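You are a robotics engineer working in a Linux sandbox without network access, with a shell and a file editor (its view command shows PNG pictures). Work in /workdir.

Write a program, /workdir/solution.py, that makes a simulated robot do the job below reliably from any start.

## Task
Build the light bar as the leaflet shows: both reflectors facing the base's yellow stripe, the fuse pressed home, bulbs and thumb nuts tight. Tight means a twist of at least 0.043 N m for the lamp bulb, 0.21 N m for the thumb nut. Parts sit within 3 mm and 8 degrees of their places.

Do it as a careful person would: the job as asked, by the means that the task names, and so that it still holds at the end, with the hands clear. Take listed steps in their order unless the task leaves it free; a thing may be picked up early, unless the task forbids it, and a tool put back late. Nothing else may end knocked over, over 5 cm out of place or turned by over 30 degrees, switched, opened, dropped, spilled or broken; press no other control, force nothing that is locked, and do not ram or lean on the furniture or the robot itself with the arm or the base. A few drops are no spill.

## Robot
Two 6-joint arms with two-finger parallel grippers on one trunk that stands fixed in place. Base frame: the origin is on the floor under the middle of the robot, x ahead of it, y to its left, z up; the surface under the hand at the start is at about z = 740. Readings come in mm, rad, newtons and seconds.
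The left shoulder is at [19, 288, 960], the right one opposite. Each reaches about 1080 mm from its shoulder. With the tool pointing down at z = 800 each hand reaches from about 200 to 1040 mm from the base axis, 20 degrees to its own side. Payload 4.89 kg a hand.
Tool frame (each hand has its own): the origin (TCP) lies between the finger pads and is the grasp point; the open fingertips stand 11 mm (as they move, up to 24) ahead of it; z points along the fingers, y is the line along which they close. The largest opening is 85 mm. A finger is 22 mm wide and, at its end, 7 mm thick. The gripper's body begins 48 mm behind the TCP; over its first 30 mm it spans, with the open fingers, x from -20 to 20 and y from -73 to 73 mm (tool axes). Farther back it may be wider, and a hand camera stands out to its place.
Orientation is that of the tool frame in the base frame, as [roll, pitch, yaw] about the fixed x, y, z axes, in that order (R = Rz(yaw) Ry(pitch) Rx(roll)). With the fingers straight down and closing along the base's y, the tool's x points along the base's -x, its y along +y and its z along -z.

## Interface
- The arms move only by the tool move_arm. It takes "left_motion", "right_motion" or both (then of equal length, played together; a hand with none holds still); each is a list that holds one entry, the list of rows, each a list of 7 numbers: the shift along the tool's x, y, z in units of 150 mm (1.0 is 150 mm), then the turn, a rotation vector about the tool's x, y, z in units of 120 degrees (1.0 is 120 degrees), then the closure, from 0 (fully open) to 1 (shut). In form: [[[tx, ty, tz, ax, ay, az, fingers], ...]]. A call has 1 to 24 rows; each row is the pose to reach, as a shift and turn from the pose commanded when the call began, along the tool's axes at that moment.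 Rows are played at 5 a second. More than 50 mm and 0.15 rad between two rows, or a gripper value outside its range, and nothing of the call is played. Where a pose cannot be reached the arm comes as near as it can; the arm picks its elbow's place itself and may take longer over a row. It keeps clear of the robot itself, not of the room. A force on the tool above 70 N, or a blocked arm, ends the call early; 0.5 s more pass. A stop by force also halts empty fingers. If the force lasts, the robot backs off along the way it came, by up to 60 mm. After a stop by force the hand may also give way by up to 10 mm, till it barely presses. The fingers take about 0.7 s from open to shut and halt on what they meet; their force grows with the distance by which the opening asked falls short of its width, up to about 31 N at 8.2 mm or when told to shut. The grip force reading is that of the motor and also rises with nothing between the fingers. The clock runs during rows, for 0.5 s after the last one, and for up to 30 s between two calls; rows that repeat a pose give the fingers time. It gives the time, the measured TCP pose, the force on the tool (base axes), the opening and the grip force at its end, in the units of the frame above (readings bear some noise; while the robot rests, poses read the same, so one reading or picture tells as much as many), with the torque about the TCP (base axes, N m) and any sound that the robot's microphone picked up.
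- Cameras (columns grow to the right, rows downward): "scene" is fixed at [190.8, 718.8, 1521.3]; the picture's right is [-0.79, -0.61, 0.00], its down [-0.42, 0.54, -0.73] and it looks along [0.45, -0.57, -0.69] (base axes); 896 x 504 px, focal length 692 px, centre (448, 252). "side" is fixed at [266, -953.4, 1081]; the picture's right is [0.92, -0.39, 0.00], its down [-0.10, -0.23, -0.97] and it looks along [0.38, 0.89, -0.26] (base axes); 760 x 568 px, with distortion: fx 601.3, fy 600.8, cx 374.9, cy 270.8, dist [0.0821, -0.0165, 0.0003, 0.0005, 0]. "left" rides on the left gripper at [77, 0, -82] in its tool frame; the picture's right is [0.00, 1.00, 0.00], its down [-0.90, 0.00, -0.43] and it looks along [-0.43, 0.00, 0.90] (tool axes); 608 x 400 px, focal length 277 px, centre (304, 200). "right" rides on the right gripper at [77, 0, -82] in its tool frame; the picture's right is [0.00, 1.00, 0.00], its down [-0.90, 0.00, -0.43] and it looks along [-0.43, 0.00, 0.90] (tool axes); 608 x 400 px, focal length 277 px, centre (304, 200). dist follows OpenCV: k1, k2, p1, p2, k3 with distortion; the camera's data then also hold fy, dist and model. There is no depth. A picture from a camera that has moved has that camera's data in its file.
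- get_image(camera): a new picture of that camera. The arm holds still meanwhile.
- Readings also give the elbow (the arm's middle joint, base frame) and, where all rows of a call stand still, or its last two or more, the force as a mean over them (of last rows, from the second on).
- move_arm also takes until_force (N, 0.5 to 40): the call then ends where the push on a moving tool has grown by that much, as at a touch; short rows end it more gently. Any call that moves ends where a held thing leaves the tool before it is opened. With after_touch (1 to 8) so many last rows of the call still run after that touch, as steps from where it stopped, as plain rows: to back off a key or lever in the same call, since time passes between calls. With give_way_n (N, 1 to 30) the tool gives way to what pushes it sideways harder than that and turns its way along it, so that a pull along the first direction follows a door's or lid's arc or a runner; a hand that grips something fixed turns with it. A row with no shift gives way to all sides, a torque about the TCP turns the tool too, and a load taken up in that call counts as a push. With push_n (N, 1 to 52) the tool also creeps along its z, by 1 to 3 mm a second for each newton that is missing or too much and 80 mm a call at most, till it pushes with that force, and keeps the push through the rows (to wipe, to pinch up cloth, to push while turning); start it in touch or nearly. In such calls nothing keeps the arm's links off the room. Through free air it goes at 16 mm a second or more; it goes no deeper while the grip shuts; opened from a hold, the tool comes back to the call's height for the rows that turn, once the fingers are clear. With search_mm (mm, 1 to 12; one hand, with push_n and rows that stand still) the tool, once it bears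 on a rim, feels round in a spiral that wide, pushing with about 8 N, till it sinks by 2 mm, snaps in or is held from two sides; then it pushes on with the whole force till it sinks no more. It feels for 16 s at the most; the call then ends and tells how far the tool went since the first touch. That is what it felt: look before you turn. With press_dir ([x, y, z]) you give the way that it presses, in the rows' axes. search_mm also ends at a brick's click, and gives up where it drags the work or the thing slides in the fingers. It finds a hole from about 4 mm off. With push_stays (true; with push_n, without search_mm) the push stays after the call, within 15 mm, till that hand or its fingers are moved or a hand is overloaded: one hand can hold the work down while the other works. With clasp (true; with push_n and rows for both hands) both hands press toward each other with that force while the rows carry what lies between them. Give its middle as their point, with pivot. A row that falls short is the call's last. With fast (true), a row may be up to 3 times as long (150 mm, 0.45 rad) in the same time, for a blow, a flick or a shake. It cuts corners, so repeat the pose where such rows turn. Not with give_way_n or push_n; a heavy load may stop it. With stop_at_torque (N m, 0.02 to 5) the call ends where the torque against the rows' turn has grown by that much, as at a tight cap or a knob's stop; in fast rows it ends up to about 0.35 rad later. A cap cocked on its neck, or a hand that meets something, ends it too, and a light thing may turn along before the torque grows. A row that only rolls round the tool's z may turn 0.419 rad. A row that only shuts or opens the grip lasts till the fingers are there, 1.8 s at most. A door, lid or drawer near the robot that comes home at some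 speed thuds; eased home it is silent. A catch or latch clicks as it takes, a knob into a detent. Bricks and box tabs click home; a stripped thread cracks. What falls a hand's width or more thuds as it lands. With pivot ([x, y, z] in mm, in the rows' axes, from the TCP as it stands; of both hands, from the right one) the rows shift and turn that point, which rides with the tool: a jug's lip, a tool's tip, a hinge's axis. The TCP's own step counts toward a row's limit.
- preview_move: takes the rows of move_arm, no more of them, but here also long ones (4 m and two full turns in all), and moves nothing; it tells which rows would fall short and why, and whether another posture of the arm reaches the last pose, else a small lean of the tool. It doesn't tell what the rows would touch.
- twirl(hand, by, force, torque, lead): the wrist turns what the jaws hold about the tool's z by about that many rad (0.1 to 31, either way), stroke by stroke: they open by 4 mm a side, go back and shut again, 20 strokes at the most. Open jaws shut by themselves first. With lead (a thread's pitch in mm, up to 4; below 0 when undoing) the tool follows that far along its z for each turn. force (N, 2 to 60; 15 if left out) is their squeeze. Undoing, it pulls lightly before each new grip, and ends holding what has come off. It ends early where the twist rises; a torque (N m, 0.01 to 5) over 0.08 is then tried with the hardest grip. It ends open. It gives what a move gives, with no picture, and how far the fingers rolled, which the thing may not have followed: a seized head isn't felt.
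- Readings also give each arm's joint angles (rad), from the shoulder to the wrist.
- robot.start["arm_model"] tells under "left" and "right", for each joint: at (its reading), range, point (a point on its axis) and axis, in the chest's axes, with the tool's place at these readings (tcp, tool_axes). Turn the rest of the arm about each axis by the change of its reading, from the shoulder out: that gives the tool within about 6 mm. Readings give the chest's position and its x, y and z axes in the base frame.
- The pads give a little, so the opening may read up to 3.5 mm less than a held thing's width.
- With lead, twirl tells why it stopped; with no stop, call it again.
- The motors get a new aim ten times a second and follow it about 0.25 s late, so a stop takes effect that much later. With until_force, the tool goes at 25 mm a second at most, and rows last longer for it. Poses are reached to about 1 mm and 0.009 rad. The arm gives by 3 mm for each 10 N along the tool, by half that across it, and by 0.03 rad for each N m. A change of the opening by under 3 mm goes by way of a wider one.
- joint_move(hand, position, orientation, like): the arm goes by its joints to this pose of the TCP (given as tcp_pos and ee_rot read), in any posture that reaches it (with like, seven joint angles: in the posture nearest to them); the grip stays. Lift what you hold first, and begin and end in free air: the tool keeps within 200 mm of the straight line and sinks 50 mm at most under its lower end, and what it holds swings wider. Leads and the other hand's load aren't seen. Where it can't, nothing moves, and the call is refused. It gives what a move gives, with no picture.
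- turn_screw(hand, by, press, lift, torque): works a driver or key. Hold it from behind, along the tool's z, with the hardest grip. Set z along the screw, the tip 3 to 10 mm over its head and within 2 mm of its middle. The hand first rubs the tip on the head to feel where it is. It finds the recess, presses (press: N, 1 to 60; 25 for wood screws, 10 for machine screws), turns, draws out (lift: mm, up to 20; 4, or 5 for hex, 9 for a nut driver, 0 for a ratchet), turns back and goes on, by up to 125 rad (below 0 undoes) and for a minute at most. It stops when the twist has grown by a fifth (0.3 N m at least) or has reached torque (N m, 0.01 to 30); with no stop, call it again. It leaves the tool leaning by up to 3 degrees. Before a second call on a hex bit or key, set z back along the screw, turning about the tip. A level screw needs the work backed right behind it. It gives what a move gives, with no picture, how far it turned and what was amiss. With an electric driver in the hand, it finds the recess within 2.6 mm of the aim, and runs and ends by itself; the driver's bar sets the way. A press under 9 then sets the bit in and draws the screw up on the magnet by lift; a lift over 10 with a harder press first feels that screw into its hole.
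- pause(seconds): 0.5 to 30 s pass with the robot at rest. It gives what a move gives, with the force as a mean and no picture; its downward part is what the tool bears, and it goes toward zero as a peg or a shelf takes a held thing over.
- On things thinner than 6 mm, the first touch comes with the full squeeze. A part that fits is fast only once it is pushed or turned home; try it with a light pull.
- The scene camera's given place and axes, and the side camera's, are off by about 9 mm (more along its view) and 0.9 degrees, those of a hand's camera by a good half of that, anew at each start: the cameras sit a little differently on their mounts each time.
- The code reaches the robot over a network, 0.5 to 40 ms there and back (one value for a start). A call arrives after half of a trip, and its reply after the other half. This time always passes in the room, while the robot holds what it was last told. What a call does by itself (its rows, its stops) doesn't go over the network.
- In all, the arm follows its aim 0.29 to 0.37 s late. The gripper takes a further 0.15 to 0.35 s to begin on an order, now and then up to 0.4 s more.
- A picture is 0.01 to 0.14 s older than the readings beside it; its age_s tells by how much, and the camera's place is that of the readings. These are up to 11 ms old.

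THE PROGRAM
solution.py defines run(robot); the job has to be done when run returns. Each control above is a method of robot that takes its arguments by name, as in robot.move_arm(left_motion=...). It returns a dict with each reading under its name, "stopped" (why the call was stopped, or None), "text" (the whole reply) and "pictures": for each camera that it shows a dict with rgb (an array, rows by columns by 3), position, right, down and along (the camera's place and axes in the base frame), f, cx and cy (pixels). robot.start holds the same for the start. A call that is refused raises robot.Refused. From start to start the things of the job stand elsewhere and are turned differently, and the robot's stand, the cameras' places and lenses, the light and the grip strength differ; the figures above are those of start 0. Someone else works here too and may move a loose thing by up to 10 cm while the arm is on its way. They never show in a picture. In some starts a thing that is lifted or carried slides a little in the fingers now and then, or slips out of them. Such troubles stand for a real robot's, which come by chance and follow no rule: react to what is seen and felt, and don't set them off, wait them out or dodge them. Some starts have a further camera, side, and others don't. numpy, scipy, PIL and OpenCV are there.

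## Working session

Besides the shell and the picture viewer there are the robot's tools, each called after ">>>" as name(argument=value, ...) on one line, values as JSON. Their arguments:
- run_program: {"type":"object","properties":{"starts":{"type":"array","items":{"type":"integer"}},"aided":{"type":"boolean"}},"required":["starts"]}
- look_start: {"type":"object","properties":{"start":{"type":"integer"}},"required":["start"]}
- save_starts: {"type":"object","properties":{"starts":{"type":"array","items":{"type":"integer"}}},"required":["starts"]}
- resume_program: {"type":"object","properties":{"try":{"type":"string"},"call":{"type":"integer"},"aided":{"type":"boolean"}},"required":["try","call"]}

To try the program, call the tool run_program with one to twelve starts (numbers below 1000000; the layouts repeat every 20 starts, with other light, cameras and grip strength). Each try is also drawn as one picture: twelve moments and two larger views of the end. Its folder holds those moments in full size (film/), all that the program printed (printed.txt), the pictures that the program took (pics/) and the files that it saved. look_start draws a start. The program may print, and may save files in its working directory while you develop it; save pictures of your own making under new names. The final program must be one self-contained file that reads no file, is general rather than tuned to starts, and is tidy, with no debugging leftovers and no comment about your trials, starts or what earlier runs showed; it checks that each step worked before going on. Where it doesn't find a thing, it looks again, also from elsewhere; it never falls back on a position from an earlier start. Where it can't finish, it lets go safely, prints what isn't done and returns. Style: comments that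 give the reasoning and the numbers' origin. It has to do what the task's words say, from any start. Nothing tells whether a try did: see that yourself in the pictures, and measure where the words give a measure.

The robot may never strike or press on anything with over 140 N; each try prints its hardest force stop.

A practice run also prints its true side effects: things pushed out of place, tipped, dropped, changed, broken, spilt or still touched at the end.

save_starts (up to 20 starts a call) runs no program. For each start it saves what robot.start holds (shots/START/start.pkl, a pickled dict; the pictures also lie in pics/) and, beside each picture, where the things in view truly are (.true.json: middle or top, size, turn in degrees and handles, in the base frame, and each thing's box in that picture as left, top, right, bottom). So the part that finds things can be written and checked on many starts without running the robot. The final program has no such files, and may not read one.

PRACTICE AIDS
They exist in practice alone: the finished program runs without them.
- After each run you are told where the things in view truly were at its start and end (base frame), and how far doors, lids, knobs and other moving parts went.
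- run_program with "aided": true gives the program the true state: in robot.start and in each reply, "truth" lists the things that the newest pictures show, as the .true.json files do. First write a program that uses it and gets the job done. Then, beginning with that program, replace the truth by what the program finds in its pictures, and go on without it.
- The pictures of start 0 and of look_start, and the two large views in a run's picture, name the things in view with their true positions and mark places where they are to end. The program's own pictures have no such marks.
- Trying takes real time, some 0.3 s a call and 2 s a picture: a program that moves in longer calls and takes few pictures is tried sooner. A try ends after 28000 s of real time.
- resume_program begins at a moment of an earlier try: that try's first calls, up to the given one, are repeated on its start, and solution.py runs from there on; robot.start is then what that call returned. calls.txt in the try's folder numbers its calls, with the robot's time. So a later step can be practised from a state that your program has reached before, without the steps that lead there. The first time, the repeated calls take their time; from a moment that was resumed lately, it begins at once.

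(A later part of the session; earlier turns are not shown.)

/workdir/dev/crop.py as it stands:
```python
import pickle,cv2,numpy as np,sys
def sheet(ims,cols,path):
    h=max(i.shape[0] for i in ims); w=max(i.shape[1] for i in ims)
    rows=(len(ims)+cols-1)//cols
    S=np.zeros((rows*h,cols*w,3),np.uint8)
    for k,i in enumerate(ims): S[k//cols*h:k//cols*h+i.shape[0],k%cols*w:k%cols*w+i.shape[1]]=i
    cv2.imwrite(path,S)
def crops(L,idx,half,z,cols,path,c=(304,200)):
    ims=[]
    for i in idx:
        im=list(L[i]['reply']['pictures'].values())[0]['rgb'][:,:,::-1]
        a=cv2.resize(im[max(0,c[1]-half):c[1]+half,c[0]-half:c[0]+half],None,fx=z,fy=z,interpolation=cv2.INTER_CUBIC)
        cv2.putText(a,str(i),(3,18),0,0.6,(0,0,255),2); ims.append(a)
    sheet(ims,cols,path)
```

```bash
cd /workdir/runs; for s in 21 22 23 24 25 26 27 28 30 31; do echo "== $s"; awk '/===== fuse 0/,/===== mirror 0/' 010_start$s/log.txt | grep -E "^## (move|gripped|sight fuse|held|pushed|PRINT|SEATED|view|early)|heard" | cut -c1-170 | sed 's/^## //' | tr '\n' ';' | sed 's/PRINT/\n/g' | cut -c1-700; echo; done; grep -h heard 010_start*/log.txt | sed 's/.*heard: //' | sort | uniq -c
```

```text
== 21
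view 91;sight fuse [-0.48  0.97 -0.  ] -0.29 0.63;move right 1.75 29 10.0 10.0 [ 530.7 -345.   744.5];gripped 0.0 29;
 Trying again: the fuse is not between the fingers.;view 92;view 93;view 94;view 95;sight fuse [ 0.28 -0.17  0.  ] 0.5 0.4;move right 3.57 29 50.0 40.0 [712.68 -86.43 754.  ];gripped 0.1 29;
 Trying again: the fuse is not between the fingers.;view 96;view 97;view 98;view 99;sight fuse [0.37 0.06 0.  ] -2.21 0.41;move right 2.67 29 50.0 40.0 [712.68 -86.43 754.  ];gripped 0.0 29;
 Trying again: the fuse is not between the fingers.;view 100;view 101;view 102;view 103;sight fuse [ 0.06  0.12 -0.  ] -0.52 0.63;move right 0.58 29 0.0 0.0 [575.  119.3 744.5];gripped 28.9 29;view 104;view 105;held fuse [ 0.24  0.06 -0.  ] 0.5;view 106;sight fuse [-0.14 -0.26 -0.  ] 0.71 0.59;view 107;sight fuse [ 0.29 -0.72  0.  ] 0.2 0.37;move left 2.48 29 50.0 40.0 [712.68 -86.43 754.  ];gripped 0.0 29;
 Trying again: the fuse is not between the fingers.;view 108;view 109;view 110;
 GIVEN UP Trouble('the fuse could not be fitted') ;

== 22
view 91;sight fuse [ 0.14 -0.35  0.  ] -0.46 0.69;move left 2.43 29 50.0 40.0 [742.85 -29.89 754.  ];gripped 0.0 29;
 Trying again: the fuse is not between the fingers.;view 92;view 93;view 94;view 95;sight fuse [-0.36  0.37  0.  ] 0.24 0.67;move left 2.43 29 50.0 40.0 [742.85 -29.89 754.  ];gripped 0.0 29;
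 Trying again: the fuse is not between the fingers.;view 96;view 97;view 98;view 99;sight fuse [-0.1  -0.08  0.  ] -0.24 0.75;move left 2.44 29 50.0 40.0 [742.85 -29.89 754.  ];gripped 0.0 29;
 Trying again: the fuse is not between the fingers.;view 100;view 101;view 102;view 103;sight fuse [-0.13  0.38  0.  ] 0.07 0.75;move left 2.44 29 50.0 40.0 [742.85 -29.89 754.  ];gripped 0.0 29;
 Trying again: the fuse is not between the fingers.;view 104;view 105;view 106;view 107;sight fuse [-0.15 -0.12  0.  ] -0.38 0.74;move left 2.45 29 50.0 40.0 [742.85 -29.89 754.  ];gripped 0.0 29;
 Trying again: the fuse is not between the fingers.;view 108;view 109;view 110;
 GIVEN UP Trouble('the fuse could not be fitted') ;

== 23
view 95;sight fuse [-0.99  1.29 -0.  ] 2.4 0.36;
 Trying again: the fuse is not where it was.;view 96;view 97;view 98;view 99;sight fuse [ 0.3   0.21 -0.  ] -0.37 0.61;move right 0.16 29 0.0 0.0 [665.  119.3 744.5];gripped 29.4 29;view 100;view 101;held fuse [-0.77 -0.04 -0.  ] 0.4;view 102;sight fuse [-0.46 -0.48  0.  ] 0.45 0.48;view 103;sight fuse [-1.23  1.29  0.  ] 0.13 0.44;move left 2.43 29 50.0 40.0 [763.51 -45.38 754.  ];gripped 0.0 29;
 Trying again: the fuse is not between the fingers.;view 104;view 105;view 106;view 107;sight fuse [0.76 0.75 0.  ] -0.16 0.73;move left 2.49 29 50.0 40.0 [763.51 -45.38 754.  ];gripped 0.0 29;
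 Trying again: the fuse is not between the fingers.;view 108;view 109;view 110;view 111;sight fuse [0.13 0.33 0.  ] 0.39 0.64;move left 2.54 29 40.0 50.0 [763.51 -45.38 754.  ];gripped 28.9 29;view 112;view 113;held fuse [-2.48  0.27 -0.  ] 0.44;view 114;held fuse [-0.44  0.06  0.  ] 0.55;pushed {} [0.48 0.03 7.36] [0.6 0.  4.6];view 115;523 move_arm left 4 {'push_n': 15} t=1022.9 [740.8, -45.0, 795.1] [3.136, 0.878, 3.083] F [0.0, 1.8, 8.6] M [0.05, -0.15, -0.05] w 28.9 31.1  heard: snap {'heard': 'snap';view 116;view 117;view 118;sight fuse [-0.58 -1.04 -0.  ] -1.28 0.43;SEATED fuse True [ 1.07 -0.52 -0.  ] 178.7;

== 24
view 91;sight fuse [-0.53 -0.51  0.  ] -0.21 0.63;move right 0.12 29 0.0 0.0 [590.7 -90.  744.5];gripped 28.7 29;view 92;view 93;held fuse [-0.3  -0.02 -0.  ] 0.71;view 94;sight fuse [-0.01 -0.72 -0.  ] -0.09 0.68;view 95;sight fuse [0.57 0.18 0.  ] -1.87 0.41;move right 2.4 29 40.0 50.0 [762.46  28.71 754.  ];gripped 0.1 29;
 Trying again: the fuse is not between the fingers.;view 96;view 97;view 98;view 99;sight fuse [-0.07 -0.21  0.  ] 0.35 0.41;move right 2.7 29 40.0 50.0 [762.46  28.71 754.  ];gripped 29.1 29;view 100;view 101;held fuse [-0.48  0.11 -0.  ] 0.52;view 102;held fuse [-0.07  0.03 -0.  ] 0.44;pushed {} [ 0.48  0.45 10.94] [0.5 0.2 3.5];pushed {'search_mm': 3} [-4.56 -0.65  4.81] [-0.5  1.3  0.1];view 103;504 move_arm right 4 {'push_n': 15} t=930.6 [735.1, 28.9, 794.9] [3.121, 0.888, 3.056] F [-1.9, -1.5, 10.8] M [-0.04, -0.2, -0.06] w 29.1 29.6  heard: snap {'heard': 'sna;view 104;view 105;view 106;sight fuse [-0.26  0.01 -0.  ] 0.9 0.6;SEATED fuse True [ 0.01 -0.26 -0.  ] -179.1;

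== 25
view 100;sight fuse [ 0.56 -0.78  0.  ] 0.24 0.58;move left 2.71 29 40.0 50.0 [771.01 119.77 754.  ];gripped 28.6 29;view 101;
 Trying again: the fuse has slipped out of the fingers.;view 102;view 103;view 104;
 Trying again: neither hand can take the fuse to its place.;
 Trying again: neither hand can take the fuse to its place.;
 Trying again: neither hand can take the fuse to its place.;
 Trying again: neither hand can take the fuse to its place.;
 GIVEN UP Trouble('the fuse could not be fitted') ;

== 26
view 96;sight fuse [-0.25 -0.02 -0.  ] -0.05 0.63;move left 0.17 29 0.0 0.0 [ 560.  -104.3  744.5];gripped 28.9 29;view 97;view 98;held fuse [ 0.21  0.03 -0.  ] 0.42;view 99;sight fuse [-0.46  0.21 -0.  ] -0.62 0.44;view 100;sight fuse [0.77 0.14 0.  ] -0.25 0.36;move right 2.4 29 50.0 40.0 [694.11  20.68 754.  ];gripped 0.1 29;
 Trying again: the fuse is not between the fingers.;view 101;view 102;view 103;view 104;sight fuse [-0.22  0.3   0.  ] 0.1 0.6;move right 2.39 29 50.0 40.0 [694.11  20.68 754.  ];gripped 0.0 29;
 Trying again: the fuse is not between the fingers.;view 105;view 106;view 107;view 108;sight fuse [-0.31 -0.04  0.  ] 0.18 0.58;move right 2.39 29 50.0 40.0 [694.11  20.68 754.  ];gripped 0.0 29;
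 Trying again: the fuse is not between the fingers.;view 109;view 110;view 111;view 112;sight fuse [-0.14  0.1   0.  ] 0.41 0.59;move right 2.39 29 50.0 40.0 [694.11  20.68 754.  ];gripped 0.1 29;
 Trying again: the fuse is not between the fingers.;view 113;view 114;view 115;
 GIVEN UP Trouble('the fuse could not be fitted') ;

== 27
view 91;sight fuse [ 0.26 -0.12  0.  ] -0.13 0.72;move left 2.54 29 50.0 40.0 [635.67 -61.55 754.  ];gripped 0.0 29;
 Trying again: the fuse is not between the fingers.;view 92;view 93;view 94;view 95;sight fuse [ 0.65  0.38 -0.  ] 0.76 0.69;move left 2.55 29 40.0 50.0 [635.67 -61.55 754.  ];gripped 28.8 29;view 96;view 97;held fuse [-0.01  0.23  0.  ] 0.64;view 98;held fuse [ 0.16  0.03 -0.  ] 0.51;pushed {} [-0.38  0.16  7.52] [ 1.2 -3.   4.3];view 99;482 move_arm left 4 {'push_n': 15} t=869.6 [615.0, -61.2, 793.6] [-3.138, 0.878, 3.113] F [-0.3, 1.2, 10.3] M [-0.03, -0.23, -0.01] w 28.8 28.4  heard: snap {'heard': 'sn;view 100;view 101;view 102;sight fuse [-0.39 -0.6  -0.  ] -1.0 0.55;SEATED fuse True [ 0.62 -0.37  0.  ] 179.0;

== 28
view 91;sight fuse [ 0.7  -1.45 -0.  ] -1.23 0.7;move left 2.52 29 40.0 50.0 [778.52  90.63 754.  ];gripped 28.9 29;view 92;view 93;held fuse [-2.18 -0.34 -0.  ] 0.56;view 94;held fuse [ 0.51 -0.07 -0.  ] 0.55;pushed {} [-0.08 -0.04  8.62] [0.3 0.7 4.5];view 95;438 move_arm left 4 {'push_n': 20} t=813.0 [759.0, 90.6, 794.5] [-3.138, 0.85, 3.068] F [-4.4, 2.9, 19.4] M [0.11, -0.3, 0.13] w 28.9 39.8  heard: snap {'heard': 'snap'};view 96;view 97;view 98;sight fuse [-0.5  -0.11  0.  ] -1.66 0.37;SEATED fuse True [ 0.15 -0.49 -0.  ] 178.3;

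== 30
view 95;sight fuse [-0.09  0.26  0.  ] 0.44 0.72;move right 2.47 29 50.0 40.0 [775.76 -79.97 754.  ];gripped 0.0 29;
 Trying again: the fuse is not between the fingers.;view 96;view 97;view 98;view 99;sight fuse [ 0.1  -0.22  0.  ] -0.52 0.74;move right 2.47 29 50.0 40.0 [775.76 -79.97 754.  ];gripped 0.0 29;
 Trying again: the fuse is not between the fingers.;view 100;view 101;view 102;view 103;sight fuse [-0.16  0.08 -0.  ] -0.81 0.75;move right 2.47 29 50.0 40.0 [775.76 -79.97 754.  ];gripped 0.2 29;
 Trying again: the fuse is not between the fingers.;view 104;view 105;view 106;view 107;sight fuse [-0.15  0.14  0.  ] -1.11 0.77;move right 2.46 29 50.0 40.0 [775.76 -79.97 754.  ];gripped 0.1 29;
 Trying again: the fuse is not between the fingers.;view 108;view 109;view 110;view 111;sight fuse [0.1  0.12 0.  ] -0.09 0.71;move right 2.5 29 40.0 50.0 [775.76 -79.97 754.  ];gripped 28.7 29;view 112;view 113;held fuse [-0.32 -0.06 -0.  ] 0.64;view 114;held fuse [-1.05  0.03 -0.  ] 0.6;pushed {} [-0.22 -0.3   7.28] [ 0.  -0.9  4.5];view 115;560 move_arm right 4 {'push_n': 15} t=1015.2 [750.8, -78.0, 791.6] [3.135, 1.002, 3.063] F [-0.5, -0.3, 11.4] M [-0.03, -0.2, 0.03] w 28.7 39.7  heard: snap {'heard': 'sn;view 116;view 117;view 118;sight fuse [-0.11  0.6  -0.  ] -0.74 0.57;SEATED fuse True [-0.59 -0.15 -0.  ] 179.3;

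== 31
view 91;sight fuse [ 0.27 -0.07  0.  ] -0.24 0.73;move right 2.57 29 50.0 40.0 [670.31 102.97 754.  ];gripped 0.0 29;
 Trying again: the fuse is not between the fingers.;view 92;view 93;view 94;view 95;sight fuse [ 0.08 -0.13 -0.  ] -0.43 0.73;move right 2.57 29 50.0 40.0 [670.31 102.97 754.  ];gripped 0.0 29;
 Trying again: the fuse is not between the fingers.;view 96;view 97;view 98;view 99;sight fuse [-0.18  0.05  0.  ] -0.12 0.7;move right 2.62 29 40.0 50.0 [670.31 102.97 754.  ];gripped 28.8 29;view 100;view 101;held fuse [-2.13 -0.12 -0.  ] 0.62;view 102;held fuse [-0.27  0.02 -0.  ] 0.49;pushed {} [-0.36 -0.08  6.84] [ 0.7 -1.   3.6];view 103;490 move_arm right 4 {'push_n': 15} t=907.5 [648.1, 103.9, 795.2] [-3.138, 0.888, 3.115] F [-0.7, -1.9, 10.6] M [-0.04, -0.24, -0.04] w 28.8 20.9  heard: snap {'heard': ';view 104;view 105;view 106;sight fuse [-0.29  0.55 -0.  ] 0.08 0.65;SEATED fuse True [-0.54 -0.3   0.  ] -179.9;

      7 snap {'heard': 'snap'}
      1 thud {'heard': 'thud', 'stopped in row 14 (left hand)': 'the held thing left the tool; the commanded pose is now the measured one'}
```

```bash
cd /workdir/src; cat e_view.py f_fit.py
```

```text
# ---------------------------------------------------------------------------
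# Pictures, and fitting shapes to them
# ---------------------------------------------------------------------------

# Colours are taken relative to the green bench, which cancels exposure and colour cast.
# Each is one or more ranges of log(red / green), log(green / blue) and log(green).
GLARE = (0.13, 0.25), (-0.2, 0.1), (0.15, 1.0)
COLOURS = {
    "bench": [((-0.05, 0.05), (-0.05, 0.06), (-0.25, 0.35))],
    "black": [((-0.05, 0.27), (-0.17, 0.12), (-4.0, -0.7)), ((0.14, 0.27), (-0.17, -0.05), (-1.0, -0.35))],
    "white": [((0.12, 0.25), (-0.17, 0.1), (-0.15, 1.0))],
    "steel": [((0.12, 0.25), (-0.2, -0.05), (-0.4, 1.0)), ((-0.1, 0.06), (-0.05, 0.06), (-1.3, -0.3))],
    "chrome": [((0.12, 0.32), (-0.2, 0.08), (-0.4, 1.0)), ((-0.1, 0.06), (-0.05, 0.06), (-1.3, -0.15))],
    "dark": [((-0.02, 0.34), (-0.17, 0.12), (-4.0, -0.5))],
    "gold": [((0.12, 0.35), (0.12, 1.2), (-1.0, 1.0)), ((0.35, 0.5), (0.45, 1.0), (-1.2, 0.0)), GLARE],
    "green": [((-1.5, -0.14), (0.14, 1.5), (-2.0, 0.5))],
    "red": [((0.7, 2.0), (-0.15, 0.25), (-2.5, 0.0))],
    "amber": [((0.54, 0.95), (0.35, 2.0), (-1.5, 0.3))],
    "wood": [((0.33, 0.52), (0.15, 0.5), (-1.2, 0.4))],
}
BLEND = 0.06, 0.08, 0.2  # how far beyond its range a colour fades out
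SHADE = 0, 0, 0.8  # how much darker a thing can be in the hand's shadow

Edges = namedtuple("Edges", "points across offset clear span")


def disc(radius):
    span = np.arange(-int(radius), int(radius) + 1)
    return (np.hypot(span, span[:, None]) <= radius).astype(np.uint8)


def likeness(hues, colour):
    """How well hues (last axis as in COLOURS) go with a colour, from 0 to 1."""
    best = 0
    for ranges in COLOURS[colour]:
        beyond = [(abs(hues[..., k] - (low + high) / 2) - (high - low) / 2) / BLEND[k]
                  for k, (low, high) in enumerate(ranges)]
        best = np.maximum(best, np.minimum(1 - np.maximum.reduce(beyond), 1))
    return best


class Mounting:
    """What is known of a hand camera."""

    def __init__(self):
        self.offset = EYE  # how it really sits, as a pose in its nominal frame
        self.slack = 20  # pixels by which the fingers may be off their computed place
        self.bench = np.float32([140, 168, 143])  # the bench's colour when it was last in view


class View:
    """One picture from a hand camera."""

    def __init__(self, picture, mounting, width=OPEN):
        axes = np.array([picture["right"], picture["down"], picture["along"]], float).T
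        self.nominal = pose(Rotation.from_matrix(axes).as_matrix(), picture["position"])
        self.tool = self.nominal @ inv(MOUNT)
        self.mounting, self.width = mounting, width
        self.f = float(picture["f"])
        self.centre = np.array([picture["cx"], picture["cy"]]) - 0.5  # as array indices
        self.rgb = cv2.GaussianBlur(np.ascontiguousarray(picture["rgb"], np.uint8), (0, 0), 0.5)
        some = np.float32(self.rgb[::4, ::4].reshape(-1, 3))
        r, g, b = some.T
        greenish = (g > 1.07 * r) & (g < 1.4 * r) & (g > 1.05 * b) & (g > 90)
        if greenish.mean() > 0.03:
            mounting.bench = np.median(some[greenish], 0)
        self.bench = mounting.bench
        self.mask_hand()

    def mask_hand(self):
        """Make the map that is 0 where the hand's own fingers are in the picture."""
        self.free = np.ones(self.rgb.shape[:2], np.uint8)
        for solid in finger_solids(self.width):
            corners = self.project(apply(self.tool, solid.rings.reshape(-1, 3)))
            cv2.fillConvexPoly(self.free, cv2.convexHull(np.round(corners).astype(np.int32)), 0)
        self.free = cv2.erode(self.free, disc(self.mounting.slack))

    @property
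    def camera(self):
        return self.nominal @ self.mounting.offset

    def project(self, points):
        local = apply(inv(self.camera), points)
        return self.centre + self.f * local[..., :2] / np.maximum(local[..., 2:], 1.0)

    def shows(self, pixels, margin=3):
        """Which pixels lie in the picture and clear of the hand."""
        size = np.array(self.free.shape[::-1])
        inside = np.all((pixels >= margin) & (pixels < size - 1 - margin), -1)
        index = np.clip(np.round(pixels), 0, size - 1).astype(int)
        return inside & (self.free[index[..., 1], index[..., 0]] > 0)

    def sample(self, pixels):
        grid = np.asarray(pixels, np.float32).reshape(len(pixels), -1, 2)
        values = cv2.remap(self.rgb, grid, None, cv2.INTER_CUBIC, borderMode=cv2.BORDER_REPLICATE)
        return np.float32(values).reshape(*np.shape(pixels)[:-1], 3)

    def hues(self, rgb):
        logs = np.log(np.maximum(rgb, 0) / self.bench + 0.04)
        return np.stack([logs[..., 0] - logs[..., 1], logs[..., 1] - logs[..., 2], logs[..., 1]], -1)

    def unhidden(self, points, bodies):
        """The numbers of those points that show in the picture; bodies are pairs of shape and pose."""
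        index = np.flatnonzero(self.shows(self.project(points)))
        eye = self.camera[:3, 3]
        for shape, T in bodies:
            if len(index):
                back = inv(T)
                index = index[~shape.hides(apply(back, eye), apply(back, points[index]))]
        return index

    def visible(self, shape, T, others=()):
        """The edge points that show of a shape at pose T."""
        index = shape.facing(apply(inv(T), self.camera[:3, 3]))
        return index[self.unhidden(apply(T, shape.points[index]), [(shape, T), *others])]

    def seek(self, shape, T, index, reach):
        """Look across the projected edges, up to reach pixels, for a clear change of colour.

        Gives for each point its place, the edge's normal in the picture, the offset found along it,
        how clear the edge is (0 to 1), and how many pixels of edge the point stands for.
        """
        points = apply(T, shape.points[index])
        pixels = self.project(points)
        along = self.project(points + 0.1 * shape.tangents[index] @ T[:3, :3].T) - pixels
        span = np.minimum(norm(along, axis=1) * 10 * shape.length[index], 4.0) * shape.weight[index]
        along = unit(along)
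        normals = [n[index] @ T[:3, :3].T for n in shape.normals]
        inner = np.all([np.sum(n * (self.camera[:3, 3] - points), 1) > 0 for n in normals], 0)
        across = along[:, ::-1] * [-1, 1]
        across[np.sum(across * (self.project(points + 0.1 * sum(normals)) - pixels), 1) < 0] *= -1  # outward

        steps = np.arange(-reach - 1.5, reach + 1.51, 0.5)
        strip = self.sample(pixels[:, None, None] + steps[:, None, None] * across[:, None, None]
                            + np.array([-1.0, 0, 1])[:, None] * along[:, None, None])
        profile, steps = strip.mean(2), steps[3:-3]
        change = norm(profile[:, 3:-1] - profile[:, 1:-3], axis=2)
        lengthwise = norm(strip[:, 3:-3, 2] - strip[:, 3:-3, 0], axis=2) / 2
        before, peak, after = change[:, :-2], change[:, 1:-1], change[:, 2:]
        # Grain gives changes of about 4 grey levels; an edge that runs askew is another thing's.
        clear = peak ** 2 / (peak ** 2 + 10.0 ** 2 + (2.5 * lengthwise) ** 2)
        clear *= (peak >= before) & (peak > after)

        # An outline has the part's colour on its inner side only, any other edge on both sides.
        hues, own = self.hues(profile), np.zeros(profile.shape[:2])
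        colours = shape.colours[shape.solid[index]]
        for colour in set(colours):
            own[colours == colour] = likeness(hues[colours == colour], colour)
        apt = 0.2 + 0.8 * own[:, :-6] * np.where(inner[:, None], own[:, 6:], 1 - 0.6 * own[:, 6:])

        merit = clear * apt * peak ** 0.4 * np.exp(-0.5 * (steps / (0.8 * reach)) ** 2)
        best = np.arange(len(index)), merit.argmax(1)
        bend = np.minimum(before[best] - 2 * peak[best] + after[best], -1e-6)
        offset = steps[best[1]] + np.clip(0.25 * (before[best] - after[best]) / bend, -0.25, 0.25)
        return Edges(points, across, offset, clear[best], span * np.where(inner, 0.5, 1.0))

    def slopes(self, edges):
        """By how many pixels each edge point moves along its normal for each mm in the room."""
        camera = self.camera
        local = apply(inv(camera), edges.points)
        depth = local[:, 2:]
        rate = np.c_[edges.across, -np.sum(edges.across * local[:, :2], 1, keepdims=True) / depth]
        return (rate * self.f / depth) @ camera[:3, :3].T


def trust(edges, reach):
    """Least-squares weights (1 / px^2) for edges found within a reach; outliers count for little."""
    return edges.clear * edges.span / 4 / (1 + (edges.offset / (0.6 * reach)) ** 2) ** 2 / (0.3 * reach) ** 2


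def equations(shape, T, sights, reach):
    """Least-squares terms for a shift and turn of a shape about its middle (base axes),
    followed by those for a shift and turn of the camera on its mount."""
    H, g = np.zeros((12, 12)), np.zeros(12)
    for view, index in sights:
        edges, camera = view.seek(shape, T, index, reach), view.camera
        slopes, weights = view.slopes(edges), trust(edges, reach)
        J = np.c_[slopes, np.cross(edges.points - apply(T, shape.middle), slopes), -slopes @ camera[:3, :3],
                  -np.cross(edges.points - camera[:3, 3], slopes) @ camera[:3, :3]]
        H += J.T @ (J * weights[:, None])
        g += J.T @ (weights * edges.offset)
    return H, g


def sights_of(shape, T, views, others=()):
    """The views that show a shape, each with the edge points that it shows."""
    return [(view, index) for view in views if len(index := view.visible(shape, T, others))]


# How far a fit may take a thing from its guessed pose: mm along, and rad about, x, y and z.
LEVEL = 20, 20, 1e-3, 1e-5, 1e-5, 0.3
LOOSE = 10, 10, 5, 0.2, 0.2, 0.3


def fit(shape, T, views, spread=LEVEL, reaches=(4, 3, 2, 1.5, 1.5), others=(), axes=None):
    """Move a shape onto its edges in the pictures. The spread holds at and along the pose axes."""
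    axes = shift(*apply(T, shape.middle)) if axes is None else axes
    stiffness, moved = np.diag(1 / np.square(spread)), np.zeros(6)
    for number, reach in enumerate(reaches):
        if number % 3 == 0:
            sights = sights_of(shape, T, views, others)
        H, g = equations(shape, T, sights, reach)
        rot, lever = axes[:3, :3], apply(T, shape.middle) - axes[:3, 3]
        B = np.block([[rot, np.cross(rot.T, lever).T], [np.zeros((3, 3)), rot]])
        step = np.linalg.solve(B.T @ H[:6, :6] @ B + stiffness, B.T @ g[:6] - stiffness @ moved)
        moved += step
        T = axes @ shift(*step[:3]) @ turn(*step[3:]) @ inv(axes) @ T
    return T


def edge_match(shape, T, views, others=()):
    """The share of a shape's edges that the pictures show where they should be."""
    found, sought = 0.0, 20.0  # so that a few pixels' worth prove nothing
    for view, index in sights_of(shape, T, views, others):
        pixel = norm(view.camera[:3, 3] - apply(T, shape.middle)) / view.f
        tolerance = max(1.0, 0.7 / pixel)
        edges = view.seek(shape, T, index, round(3 * tolerance) / 2)
        found += np.sum(edges.span * edges.clear / (1 + (edges.offset / tolerance) ** 4))
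        sought += edges.span.sum()
    return found / sought


def colour_match(shape, T, views, others=(), unseen=0.0):
    """The share of a shape's skin that has its proper colour in the pictures."""
    points, normals, owner = (column[:400] for column in shape.skin)
    found, sought = 10 * unseen, 10.0
    for view in views:
        facing = np.sum(normals * unit(apply(inv(T), view.camera[:3, 3]) - points), 1)
        index = np.flatnonzero(facing > 0.2)
        index = index[view.unhidden(apply(T, points[index]), [(shape, T), *others])]
        for colour in set(shape.colours[owner[index]]):
            some = index[shape.colours[owner[index]] == colour]
            hues = view.hues(view.sample(view.project(apply(T, points[some]))))
            found += facing[some] @ np.maximum(likeness(hues, colour), 0.8 * likeness(hues + SHADE, colour))
            sought += facing[some].sum()
    return found / sought


def match(shape, T, views, others=()):
    return edge_match(shape, T, views, others) * np.sqrt(colour_match(shape, T, views, others))


def refine(kind, T, views, others=(), leeway=0.0, loose=False):
    """Fit a thing that may be some mm off a guess. Gives its pose, and how well the pictures show it there.

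    One picture tells height and tilt poorly, so these are left as guessed. With loose they
    are fitted as well, and taken if they explain the pictures clearly better.
    """
    shape = kind.shape
    if not views:
        return T, 0.0
    pixel = min(norm(view.camera[:3, 3] - apply(T, shape.middle)) / view.f for view in views)
    reaches = 4, 3, 2, 1.5, 1.5
    wide = tuple(reach for reach in (16, 12, 9, 6, 6) if reach < leeway / pixel) + reaches

    def best_of(poses):
        return max(((U, match(shape, U, views, others)) for U in poses), key=lambda pair: pair[1])

    def spun(U):
        """A gear's turn shows only in its two thin pins, and a dome's only in which end is closed."""
        if kind is GEAR:
            return max((U @ turn(z=angle) for angle in deg(np.arange(-90, 90, 3))),
                       key=lambda V: edge_match(GEAR_PINS, V, views, others))
        if kind in DOME_ENDS:
            closed, other = (colour_match(DOME_ENDS[kind], V, views, [(shape, U), *others], 0.5) for V in (U, U @ HALF))
            return U @ HALF if other > closed + 0.2 else U
        return U

    def fitted(spread, starts):
        poses = [fit(shape, U, views, spread, first, others) for U in starts for first in {wide, reaches}]
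        return best_of([fit(shape, spun(best_of(poses)[0]), views, spread, (1.5, 1.5), others)])

    best = fitted(LEVEL, [T])
    if loose:
        U, merit = fitted(LOOSE, [T, best[0]])
        if merit - 0.07 > best[1]:
            return U, merit - 0.07
    return best


def refine_held(kind, T, view, others, point):
    """Fit a thing that is pinched at a point. Gives its pose, its match and whether it has slid.

    Between the pads it can only slide and swing. One picture hardly tells a slide down from
    one aside, so that is considered only if the thing does not show where it should.
    """
    shape, across = kind.shape, unit(view.tool[:3, 1] * [1, 1, 0])
    axes = pose(np.array([cross(across, EYE[2]), across, EYE[2, :3]]).T, apply(T, point))

    def fitted(U, spread, reaches):
        U = fit(shape, U, [view], spread, reaches, others, axes)
        return U, match(shape, U, [view], others)

    still, merit = fitted(T, (1, 0.1, 1e-3, 1e-5, 1e-5, 0.01), (3, 2, 1.5, 1.5))
    note("held", kind.name, (inv(axes) @ still @ inv(T) @ axes)[:3, 3], round(merit, 2))
    if merit > 0.4 and alike(kind, still, T, 1.0, deg(2)):
        return still, merit, False
    starts = (axes @ shift(x, 0, z) @ turn(y=deg(swing)) @ inv(axes) @ T
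              for x, z, swing in itertools.product((-3, 0, 3), (0, -4), (-8, 0, 8)))
    slid, better = max((fitted(U, (1, 0.1, 1, 1e-5, 0.04, 0.01), (6, 4, 3, 2, 1.5, 1.5)) for U in starts),
                       key=lambda pair: pair[1] - gap(pair[0], T)[0] / 200)
    note("slid?", (inv(axes) @ slid @ inv(T) @ axes)[:3, 3], np.degrees(rotvec(inv(axes) @ slid @ inv(T) @ axes)), round(better, 2))
    if alike(kind, still, T, 1.0, deg(2)) and better < merit + 0.1:
        return still, merit, False
    return slid, better, True


def best_views(shape, T, views, others=(), count=5):
    """Those views that show the most of a shape, and from nearest."""
    points = apply(T, shape.skin[0][:12])
    merits = [len(view.unhidden(points, others)) / norm(view.camera[:3, 3] - points[0]) for view in views]
    return [views[k] for k in np.argsort(merits)[::-1][:count] if merits[k] > 0]


DOME_ENDS = {kind: Shape([prism(rect(100, 50) + [0, 30], 76, 77, kind.shape.colours[0], at=ALONG_X)]) for kind in (RED, AMBER)}
GEAR_PINS = Shape(GEAR.shape.solids[2:])
BASE_OUTLINE = Shape([BASE.shape.solids[0], prism(rect(31, 12.8), RIM, SOCKET_TOP, "white", at=SOCKET)], 4.0)


def calibrate(views, base):
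    """Find how a camera sits on its hand, from its views of the base from all round. Gives the base's pose."""
    mounting = views[0].mounting
    stiffness = np.diag(1 / np.square([10, 10, 1e-3, 1e-6, 1e-6, 0.1, 5, 5, 5, 0.01, 0.01, 0.01]))
    # The base's many inner edges could be mistaken for each other, so the bare outline comes first.
    for shape, reaches in ((BASE_OUTLINE, (20, 14, 10, 7, 5, 3, 2)), (BASE.shape, (2, 1.5, 1.5, 1, 1))):
        for reach in reaches:
            H, g = equations(shape, base, sights_of(shape, base, views), reach)
            step = np.linalg.solve(H + stiffness, g)
            base = shift(*step[:3]) @ about(apply(base, shape.middle), turn(*step[3:6])) @ base
            mounting.offset = mounting.offset @ shift(*step[6:9]) @ turn(*step[9:])
    mounting.slack = 3
    for view in views:
        view.mask_hand()
    return base


# ---------------------------------------------------------------------------
# Finding things
# ---------------------------------------------------------------------------

BENCH = 740.0


@cache
def stencil(kind, rest):
    """What a lying thing looks like from above: for each colour and height, points with weights.
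    They count for it on its upper faces, and against it just outside its outline."""
    shape, T = kind.shape, kind.rests[rest]
    eye = apply(inv(T), [0, 0, 3000])
    points, normals, owner = (column[:6000] for column in shape.skin)
    up = np.flatnonzero(normals @ T[2, :3] > 0.3)
    up = up[~shape.hides(eye, points[up])]
    rim = shape.facing(eye)
    outward = unit((sum(shape.normals)[rim] @ T[:3, :3].T) * [1, 1, 0])
    halo = apply(T, shape.points[rim]) + max(4, shape.radius / 15) * outward
    outside = ~shape.hides(eye, apply(inv(T), halo * [1, 1, 0] - [0, 0, 2])) & ~shape.hides(eye, shape.points[rim])
    places, weights, colours = [apply(T, points[up])], [np.full(len(up), 1 / len(up))], [shape.colours[owner[up]]]
    for colour in sorted(set(colours[0])):  # each sums to nought, so that a plain patch of it scores nothing
        beside = outside & (shape.colours[shape.solid[rim]] == colour)
        places.append(halo[beside if beside.any() else outside])
        weights.append(np.full(len(places[-1]), -np.mean(colours[0] == colour) / len(places[-1])))
        colours.append(np.full(len(places[-1]), colour))
    places, weights, colours = map(np.concatenate, (places, weights, colours))
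    colours[np.isin(colours, ("steel", "chrome"))] = "white"  # from above they mirror the ceiling
    step = 5 if shape.radius < 100 else 15
    levels = np.round(places[:, 2] / step) * step
    groups = {key: (colours == key[0]) & (levels == key[1]) for key in set(zip(colours, levels)) if key[1] < 115}
    return {key: (places[some, :2], weights[some]) for key, some in groups.items() if abs(weights[some]).sum() > 0.004}


class Chart:
    """A patch of the bench, with the colours from several pictures laid over level planes above it.
    At a surface's true height the pictures agree; at other heights they blur."""

    def __init__(self, views, low, high, cell=2.0):
        self.views, self.low, self.cell = views, np.array(low, float), cell
        self.size = tuple(np.ceil((high - self.low) / cell).astype(int))
        self.tints, self.seen, self.layers = {}, {}, {}

    def laid(self, pictures, height):
        total = np.zeros(self.size[::-1], np.float32)
        plane = np.array([[self.cell, 0, self.low[0]], [0, self.cell, self.low[1]], [0, 0, BENCH + height], [0, 0, 1]])
        for view, picture in zip(self.views, pictures):
            lens = np.array([[view.f, 0, view.centre[0]], [0, view.f, view.centre[1]], [0, 0, 1]])
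            total += cv2.warpPerspective(picture, lens @ inv(view.camera)[:3] @ plane, self.size,
                                         flags=cv2.INTER_LINEAR | cv2.WARP_INVERSE_MAP)
        return total / 255

    def layer(self, colour, height):
        if colour not in self.tints:
            self.tints[colour] = [np.uint8(255 * likeness(view.hues(view.rgb), colour)) * view.free
                                  for view in self.views]
        if height not in self.seen:
            self.seen[height] = self.laid([255 * view.free for view in self.views], height)
        if (colour, height) not in self.layers:
            share = self.laid(self.tints[colour], height) / (self.seen[height] + 0.4)
            self.layers[colour, height] = np.uint8(255 * share)
        return self.layers[colour, height] / np.float32(255)

    def outline(self):
        """The corners of the bench top, as far as it lies in the patch."""
        green = cv2.morphologyEx(np.uint8(self.layer("bench", 0) > 0.4), cv2.MORPH_OPEN, disc(3))
        contour = max(cv2.findContours(green, cv2.RETR_EXTERNAL, cv2.CHAIN_APPROX_SIMPLE)[0], key=cv2.contourArea)
        return np.float32(self.low + self.cell * cv2.convexHull(contour)[:, 0])

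    def guesses(self, kind, rests, count, allowed=lambda kind, T: True, ground=0):
        """The likeliest rough poses of a kind of thing, among those that a test allows."""
        half = int(1.1 * kind.shape.radius / self.cell) + 4
        peaks = []
        for rest in rests:
            fold = kind.fold if abs(kind.rests[rest][2, 2]) > 0.999 else 1
            yaws = np.arange(0, 360 / fold, 15 if kind.shape.radius < 60 else 6) if fold else [0]
            for yaw in deg(yaws):
                score = 0
                for (colour, level), (points, weights) in stencil(kind, rest).items():
                    cells = np.round(points @ turn(z=yaw)[:2, :2].T / self.cell).astype(int) + half
                    kernel = np.zeros((2 * half + 1,) * 2, np.float32)
                    np.add.at(kernel, (cells[:, 1], cells[:, 0]), weights)
                    score += cv2.filter2D(self.layer(colour, level + ground), -1, kernel, borderType=cv2.BORDER_CONSTANT)
                rows, columns = np.nonzero((score > 0.1) & (score == cv2.dilate(score, np.ones((9, 9)))))
                peaks += [(score[row, column], self.low + self.cell * np.array([column, row]), yaw, rest)
                          for row, column in zip(rows, columns)]
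        poses = []
        for _, place, yaw, rest in sorted(peaks, key=lambda peak: -peak[0]):
            T = shift(*place, BENCH + ground) @ turn(z=yaw) @ kind.rests[rest]
            if not any(alike(kind, T, U, 12, deg(35)) for U in poses) and allowed(kind, T):
                poses.append(T)
                if len(poses) == count:
                    break
        return poses


def twins(kind, T, steps=12):
    """The poses that cannot be told from T; for a round thing, so many of them."""
    count = kind.fold or steps
    return [T @ turn(z=2 * np.pi * k / count) for k in range(count)]


def alike(kind, A, B, distance, angle):
    if norm(apply(A, kind.shape.middle) - apply(B, kind.shape.middle)) > distance:
        return False
    return (min(gap(A, U)[1] for U in twins(kind, B)) if kind.fold else tilt_of(inv(A) @ B)) <= angle
```

```bash
cd /workdir/runs; for s in 21 23 31; do echo "== $s"; awk '/===== mirror 0/,/===== red dome 0/' 010_start$s/log.txt | grep -E "^## (move|gripped|sight|held|pushed|PRINT|SEATED|view|early)|heard" | cut -c1-170 | sed 's/^## //' | tr '\n' ';' | sed 's/PRINT/\n/g' | cut -c1-700; echo; done; cat ../dev/sv.py; cat ../dev/common.py
```

```text
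== 21
view 111;sight mirror [-1.21  0.83 -0.  ] 0.79 0.35;
 Trying again: the mirror is not where it was.;view 112;view 113;view 114;view 115;sight mirror [-0.19  0.07 -0.  ] -1.1 0.39;move right 0.32 26 0.0 0.0 [ 751.32 -139.07  754.  ];gripped 25.8 26;view 116;view 117;held mirror [ 0.26  0.11 -0.  ] 0.44;sight base [ 0.12  0.16 -0.  ] -0.02 0.65;view 118;held mirror [ 0.14 -0.07 -0.  ] 0.26;
 Trying again: the mirror has shifted in the fingers.;view 119;held mirror [ 0.06 -0.04  0.  ] 0.5;view 120;sight mirror [-0.49 -1.12 -0.  ] 0.89 0.41;view 121;sight mirror [ 0.1  -0.17 -0.  ] -0.87 0.44;move right 0.31 26 0.0 0.0 [ 751.44 -138.91  754.  ];gripped 26.3 26;view 122;view 123;held mirror [-0.14  0.1  -0.  ] 0.46;sight base [-0.04 -0.18 -0.  ] -0.01 0.65;view 124;held mirror [ 0.13 -0.04 -0.  ] 0.28;sight base [-0.03 -0.11 -0.  ] 0.02 0.65;pushed {} [-0.05 -0.09 -0.03] [-1.7 -0.5  4.1];view 125;view 126;sight base [ 0.15 -0.03 -0.  ] -0.03 0.66;sight mirror [ 0.09 -0.18  0.  ] 1.69 0.41;SEATED mirror True [ 0.2  -0.05  0.  ] -88.3;

== 23
view 119;sight mirror [ 0.93 -0.07 -0.  ] 0.49 0.45;move right 0.54 26 0.0 0.0 [802.29 -97.24 754.  ];gripped 25.8 26;view 120;view 121;held mirror [-0.66  0.04 -0.  ] 0.41;sight base [ 0.89 -0.13 -0.  ] -0.01 0.61;view 122;held mirror [ 0.   -0.03 -0.  ] 0.2;
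 Trying again: the mirror has shifted in the fingers.;view 123;held mirror [-0.09 -0.08 -0.  ] 0.46;view 124;sight mirror [ 0.06  0.58 -0.  ] 0.64 0.48;view 125;sight mirror [-0.    0.04 -0.  ] -0.53 0.48;move right 0.31 26 0.0 0.0 [803.18 -97.37 754.  ];gripped 25.9 26;view 126;view 127;held mirror [-0.2  0.1 -0. ] 0.44;sight base [-0.19 -0.15 -0.  ] -0.01 0.62;view 128;held mirror [-0.04 -0.05 -0.  ] 0.22;
 Trying again: the mirror has shifted in the fingers.;view 129;held mirror [-0.09 -0.03 -0.  ] 0.48;view 130;sight mirror [-0.03  0.14 -0.  ] 1.13 0.48;view 131;sight mirror [-0.22 -0.   -0.  ] 0.16 0.46;move right 0.31 26 0.0 0.0 [802.99 -97.51 754.  ];gripped 26.6 26;view 132;view 133;held mirror [-0.64  0.    0.  ] 0.4;sight base [ 0.06 -0.15 -0.  ] 0.0 0.63;view 134;held mirror [-0.15 -0.06 -0.  ] 0.2;
 Trying again: the mirror has shifted in the fingers.;view 135;held mirror [-0.22 -0.05 -0.  ] 0.47;view 136;sight mirror [ 0.89  0.33 -0.  ] -0.06 0.47;view 137;sight mirror [-0.31  0.15 -0.  ] 0.06 0.52;move right 0.31 26 0.0 0.0 [803.05 -97.66 754.  ];gripped 26.2 26;view 138;view 139;held mirror [-0.21  0.09 -0.  ] 0.43;sight base [ 0.15  0.2  -0.  ] -0.0 0.62;view 140;held mirror [ 0.08 -0.05 -0.  ] 0.21;
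 Trying again: the mirror has shifted in the fingers.;view 141;held mirror [ 0.05 -0.06 -0.  ] 0.47;view 142;sight mirror [ 0.05  0.71 -0.  ] 0.11 0.47;view 143;sight mirror [ 0.08  0.05 -0.  ] 0.68 0.47;move right 0.31 26 0.0 0.0 [803.2  -97.46 754.  ];gripped 26.0 26;view 144;view 145;held mirror [-0.09  0.04 -0.  ] 0.44;sight base [-0.2   0.02 -0.  ] 0.01 0.62;view 146;held mirror [ 0.07 -0.03 -0.  ] 0.19;
 Trying again: the mirror has shifted in the fingers.;view 147;held mirror [ 0.05 -0.1  -0.  ] 0.47;view 148;sight mirror [ 1.36 -0.13 -0.  ] 0.35 0.46;
 GIVEN UP Trouble('the mirror could not be fitted') ;

== 31
view 107;sight mirror [-0.17  0.12 -0.  ] 0.03 0.39;
 Trying again: the mirror is not where it was.;view 108;view 109;view 110;view 111;sight mirror [ 0.16  0.41 -0.  ] -0.49 0.37;move left 0.32 26 0.0 0.0 [711.15  51.62 754.  ];gripped 26.2 26;view 112;view 113;held mirror [ 0.1  -0.03 -0.  ] 0.46;sight base [ 0.72 -1.02 -0.  ] -0.02 0.66;view 114;held mirror [ 0.14  0.04 -0.  ] 0.31;sight base [ 0.18  0.16 -0.  ] 0.08 0.67;pushed {} [-0.03  0.06 -0.04] [0.1 0.1 4.1];view 115;view 116;sight base [-0.2  -0.06 -0.  ] -0.06 0.67;sight mirror [ 0.44  0.26 -0.  ] -0.91 0.45;SEATED mirror True [0.11 0.5  0.  ] 179.1;

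# sv.py run cols zoom x0 x1 y0 y1 [o] idx... : views with optional overlay of what was believed
from common import *
run=sys.argv[1];cols=int(sys.argv[2]);z=float(sys.argv[3]);x0,x1,y0,y1=map(int,sys.argv[4:8]);ims=[]
for i,v in run_views(run,[int(a) for a in sys.argv[8:] if a!='o']).items():
    im=cv2.resize(v.rgb[y0:y1,x0:x1,::-1],None,fx=z,fy=z,interpolation=cv2.INTER_CUBIC if z>1 else cv2.INTER_AREA);cv2.putText(im,f"{i} c{v.log['call']}",(3,14),0,.5,(0,0,255),1)
    if 'o' in sys.argv:
        O=[(k.shape,T) for k,T in v.things]
        for k,T in v.things:
            for p in (v.project(apply(T,k.shape.points[v.visible(k.shape,T,O)]))-[x0,y0]+.5)*z-.5: cv2.circle(im,tuple(int(round(q*4)) for q in p),2,(255,0,255),-1,cv2.LINE_AA,2)
    ims.append(im)
sheet(ims,cols,'/workdir/tmp/a.png')
import glob,pickle,sys,os
SRC=os.path.join(os.path.dirname(os.path.abspath(__file__)),'..','src')
for f in sorted(glob.glob(SRC+'/[a-z]_*.py')): exec(compile(open(f).read(),f,'exec'))
np.set_printoptions(suppress=True,precision=2,linewidth=170)
from crop import sheet
import json
def pic(f):
    d=json.load(open(f[:-4]+'.json'));d['rgb']=cv2.imread(f)[:,:,::-1];return d
def handpics(run):
    fs=[f for f in glob.glob(f'/workdir/runs/{run}/pics/*.png') if not os.path.basename(f).startswith('000_') and ('left' in f or 'right' in f)]
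    return sorted(fs,key=lambda f:int(os.path.basename(f).split('_')[0]))
RUNS={0:'006_start0',1:'006_start1',**{s:f'007_start{s}' for s in(4,6,8,11,15,17,18)}}
def truth(s):
    d={}
    return max((json.load(open(f))['things'] for f in glob.glob(f'/workdir/shots/{s%20}/pics/*.true.json')),key=len)
def survey(s):
    L=pickle.load(open(f'/workdir/runs/{RUNS[s]}/log.pkl','rb'));M={h:Mounting() for h in('left','right')};V=[]
    for f,(h,tag,r) in zip(handpics(RUNS[s]),L):
        v=View(pic(f),M[h],85.);v.cam=h;v.tag=tag;v.last=r;V.append(v)
    return V,M
def detected(s):
    V,M=survey(s);o,found=pickle.load(open(f'/workdir/tmp/det{s}.pkl','rb'))
    for h in M: M[h].offset=o[h];M[h].slack=3
    for v in V: v.mask_hand()
    return V,M,found
def views_of(run,s):
    L=pickle.load(open(f'/workdir/runs/{run}/log.pkl','rb'));o,found=pickle.load(open(f'/workdir/tmp/det{s}.pkl','rb'));M={h:Mounting() for h in o};V=[]
    for h in M: M[h].offset=o[h];M[h].slack=3
    for f,(h,tag,w) in zip(handpics(run),L):
        v=View(pic(f),M[h],w);v.cam=h;v.tag=tag;V.append(v)
    return V,M,found
KINDS={k.name:k for k in PARTS+(BASE,LEAFLET,HOLDER)}
def peek(*a): pass
def note(*a): print('   ',*a)
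KI={0:BASE,1:BUSH,2:GEAR,3:MOTOR,4:REFLECTOR,5:RED,6:BUSH,7:GEAR,8:MOTOR,9:REFLECTOR,10:AMBER,11:MIRROR,12:COVER,13:BULB,14:NUT,15:BULB}
def true_poses(s): return [(KI[i],shift(*t['centre'][:2],740)@turn(z=deg(t['yaw']))@shift(y=-2*(i in(4,9)))) for i,t in enumerate(truth(s))]
def run_views(run,idx=None):
    L=pickle.load(open(f'/workdir/runs/{run}/views.pkl','rb'));fs=handpics(run)[-len(L):];V={}
    for i in (range(len(L)) if idx is None else idx):
        l=L[i];m=Mounting();m.offset=l['offset'];m.slack=l['slack'];m.bench=l['bench'];v=View(pic(fs[i]),m,l['width']);v.log=l;v.i=i
        v.things=[(KINDS[n],v.tool@l['in_hand'] if j==l['load'] else T) for j,(n,T,lost,seated) in enumerate(l['things']) if not lost]
        v.load=(KINDS[l['things'][l['load']][0]],v.tool@l['in_hand']) if l['load'] else None
        V[i]=v
    return V
def fitter_at(run,ck,s):
    import types
    F=Fitter(types.SimpleNamespace(start=pickle.load(open(f'/workdir/shots/{s%20}/start.pkl','rb'))))
    d=pickle.load(open(f'/workdir/runs/{run}/ck{ck}.pkl','rb'));F.bench.outline=d['outline']
    for t,x in zip(F.bench.things,d['things']): vars(t).update(x)
    return F
```

```bash
cd /workdir/dev; python sv.py 010_start23 3 2 200 400 100 330 121 122 123 && cp ../tmp/a.png ../tmp/b.png && python sv.py 010_start23 3 2 200 400 100 330 o 121 122 123 && python -c "
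import cv2,numpy as np
cv2.imwrite('/workdir/tmp/a.png',np.vstack([cv2.imread('/workdir/tmp/b.png'),cv2.imread('/workdir/tmp/a.png')]))"
```

```text
(no output)
```

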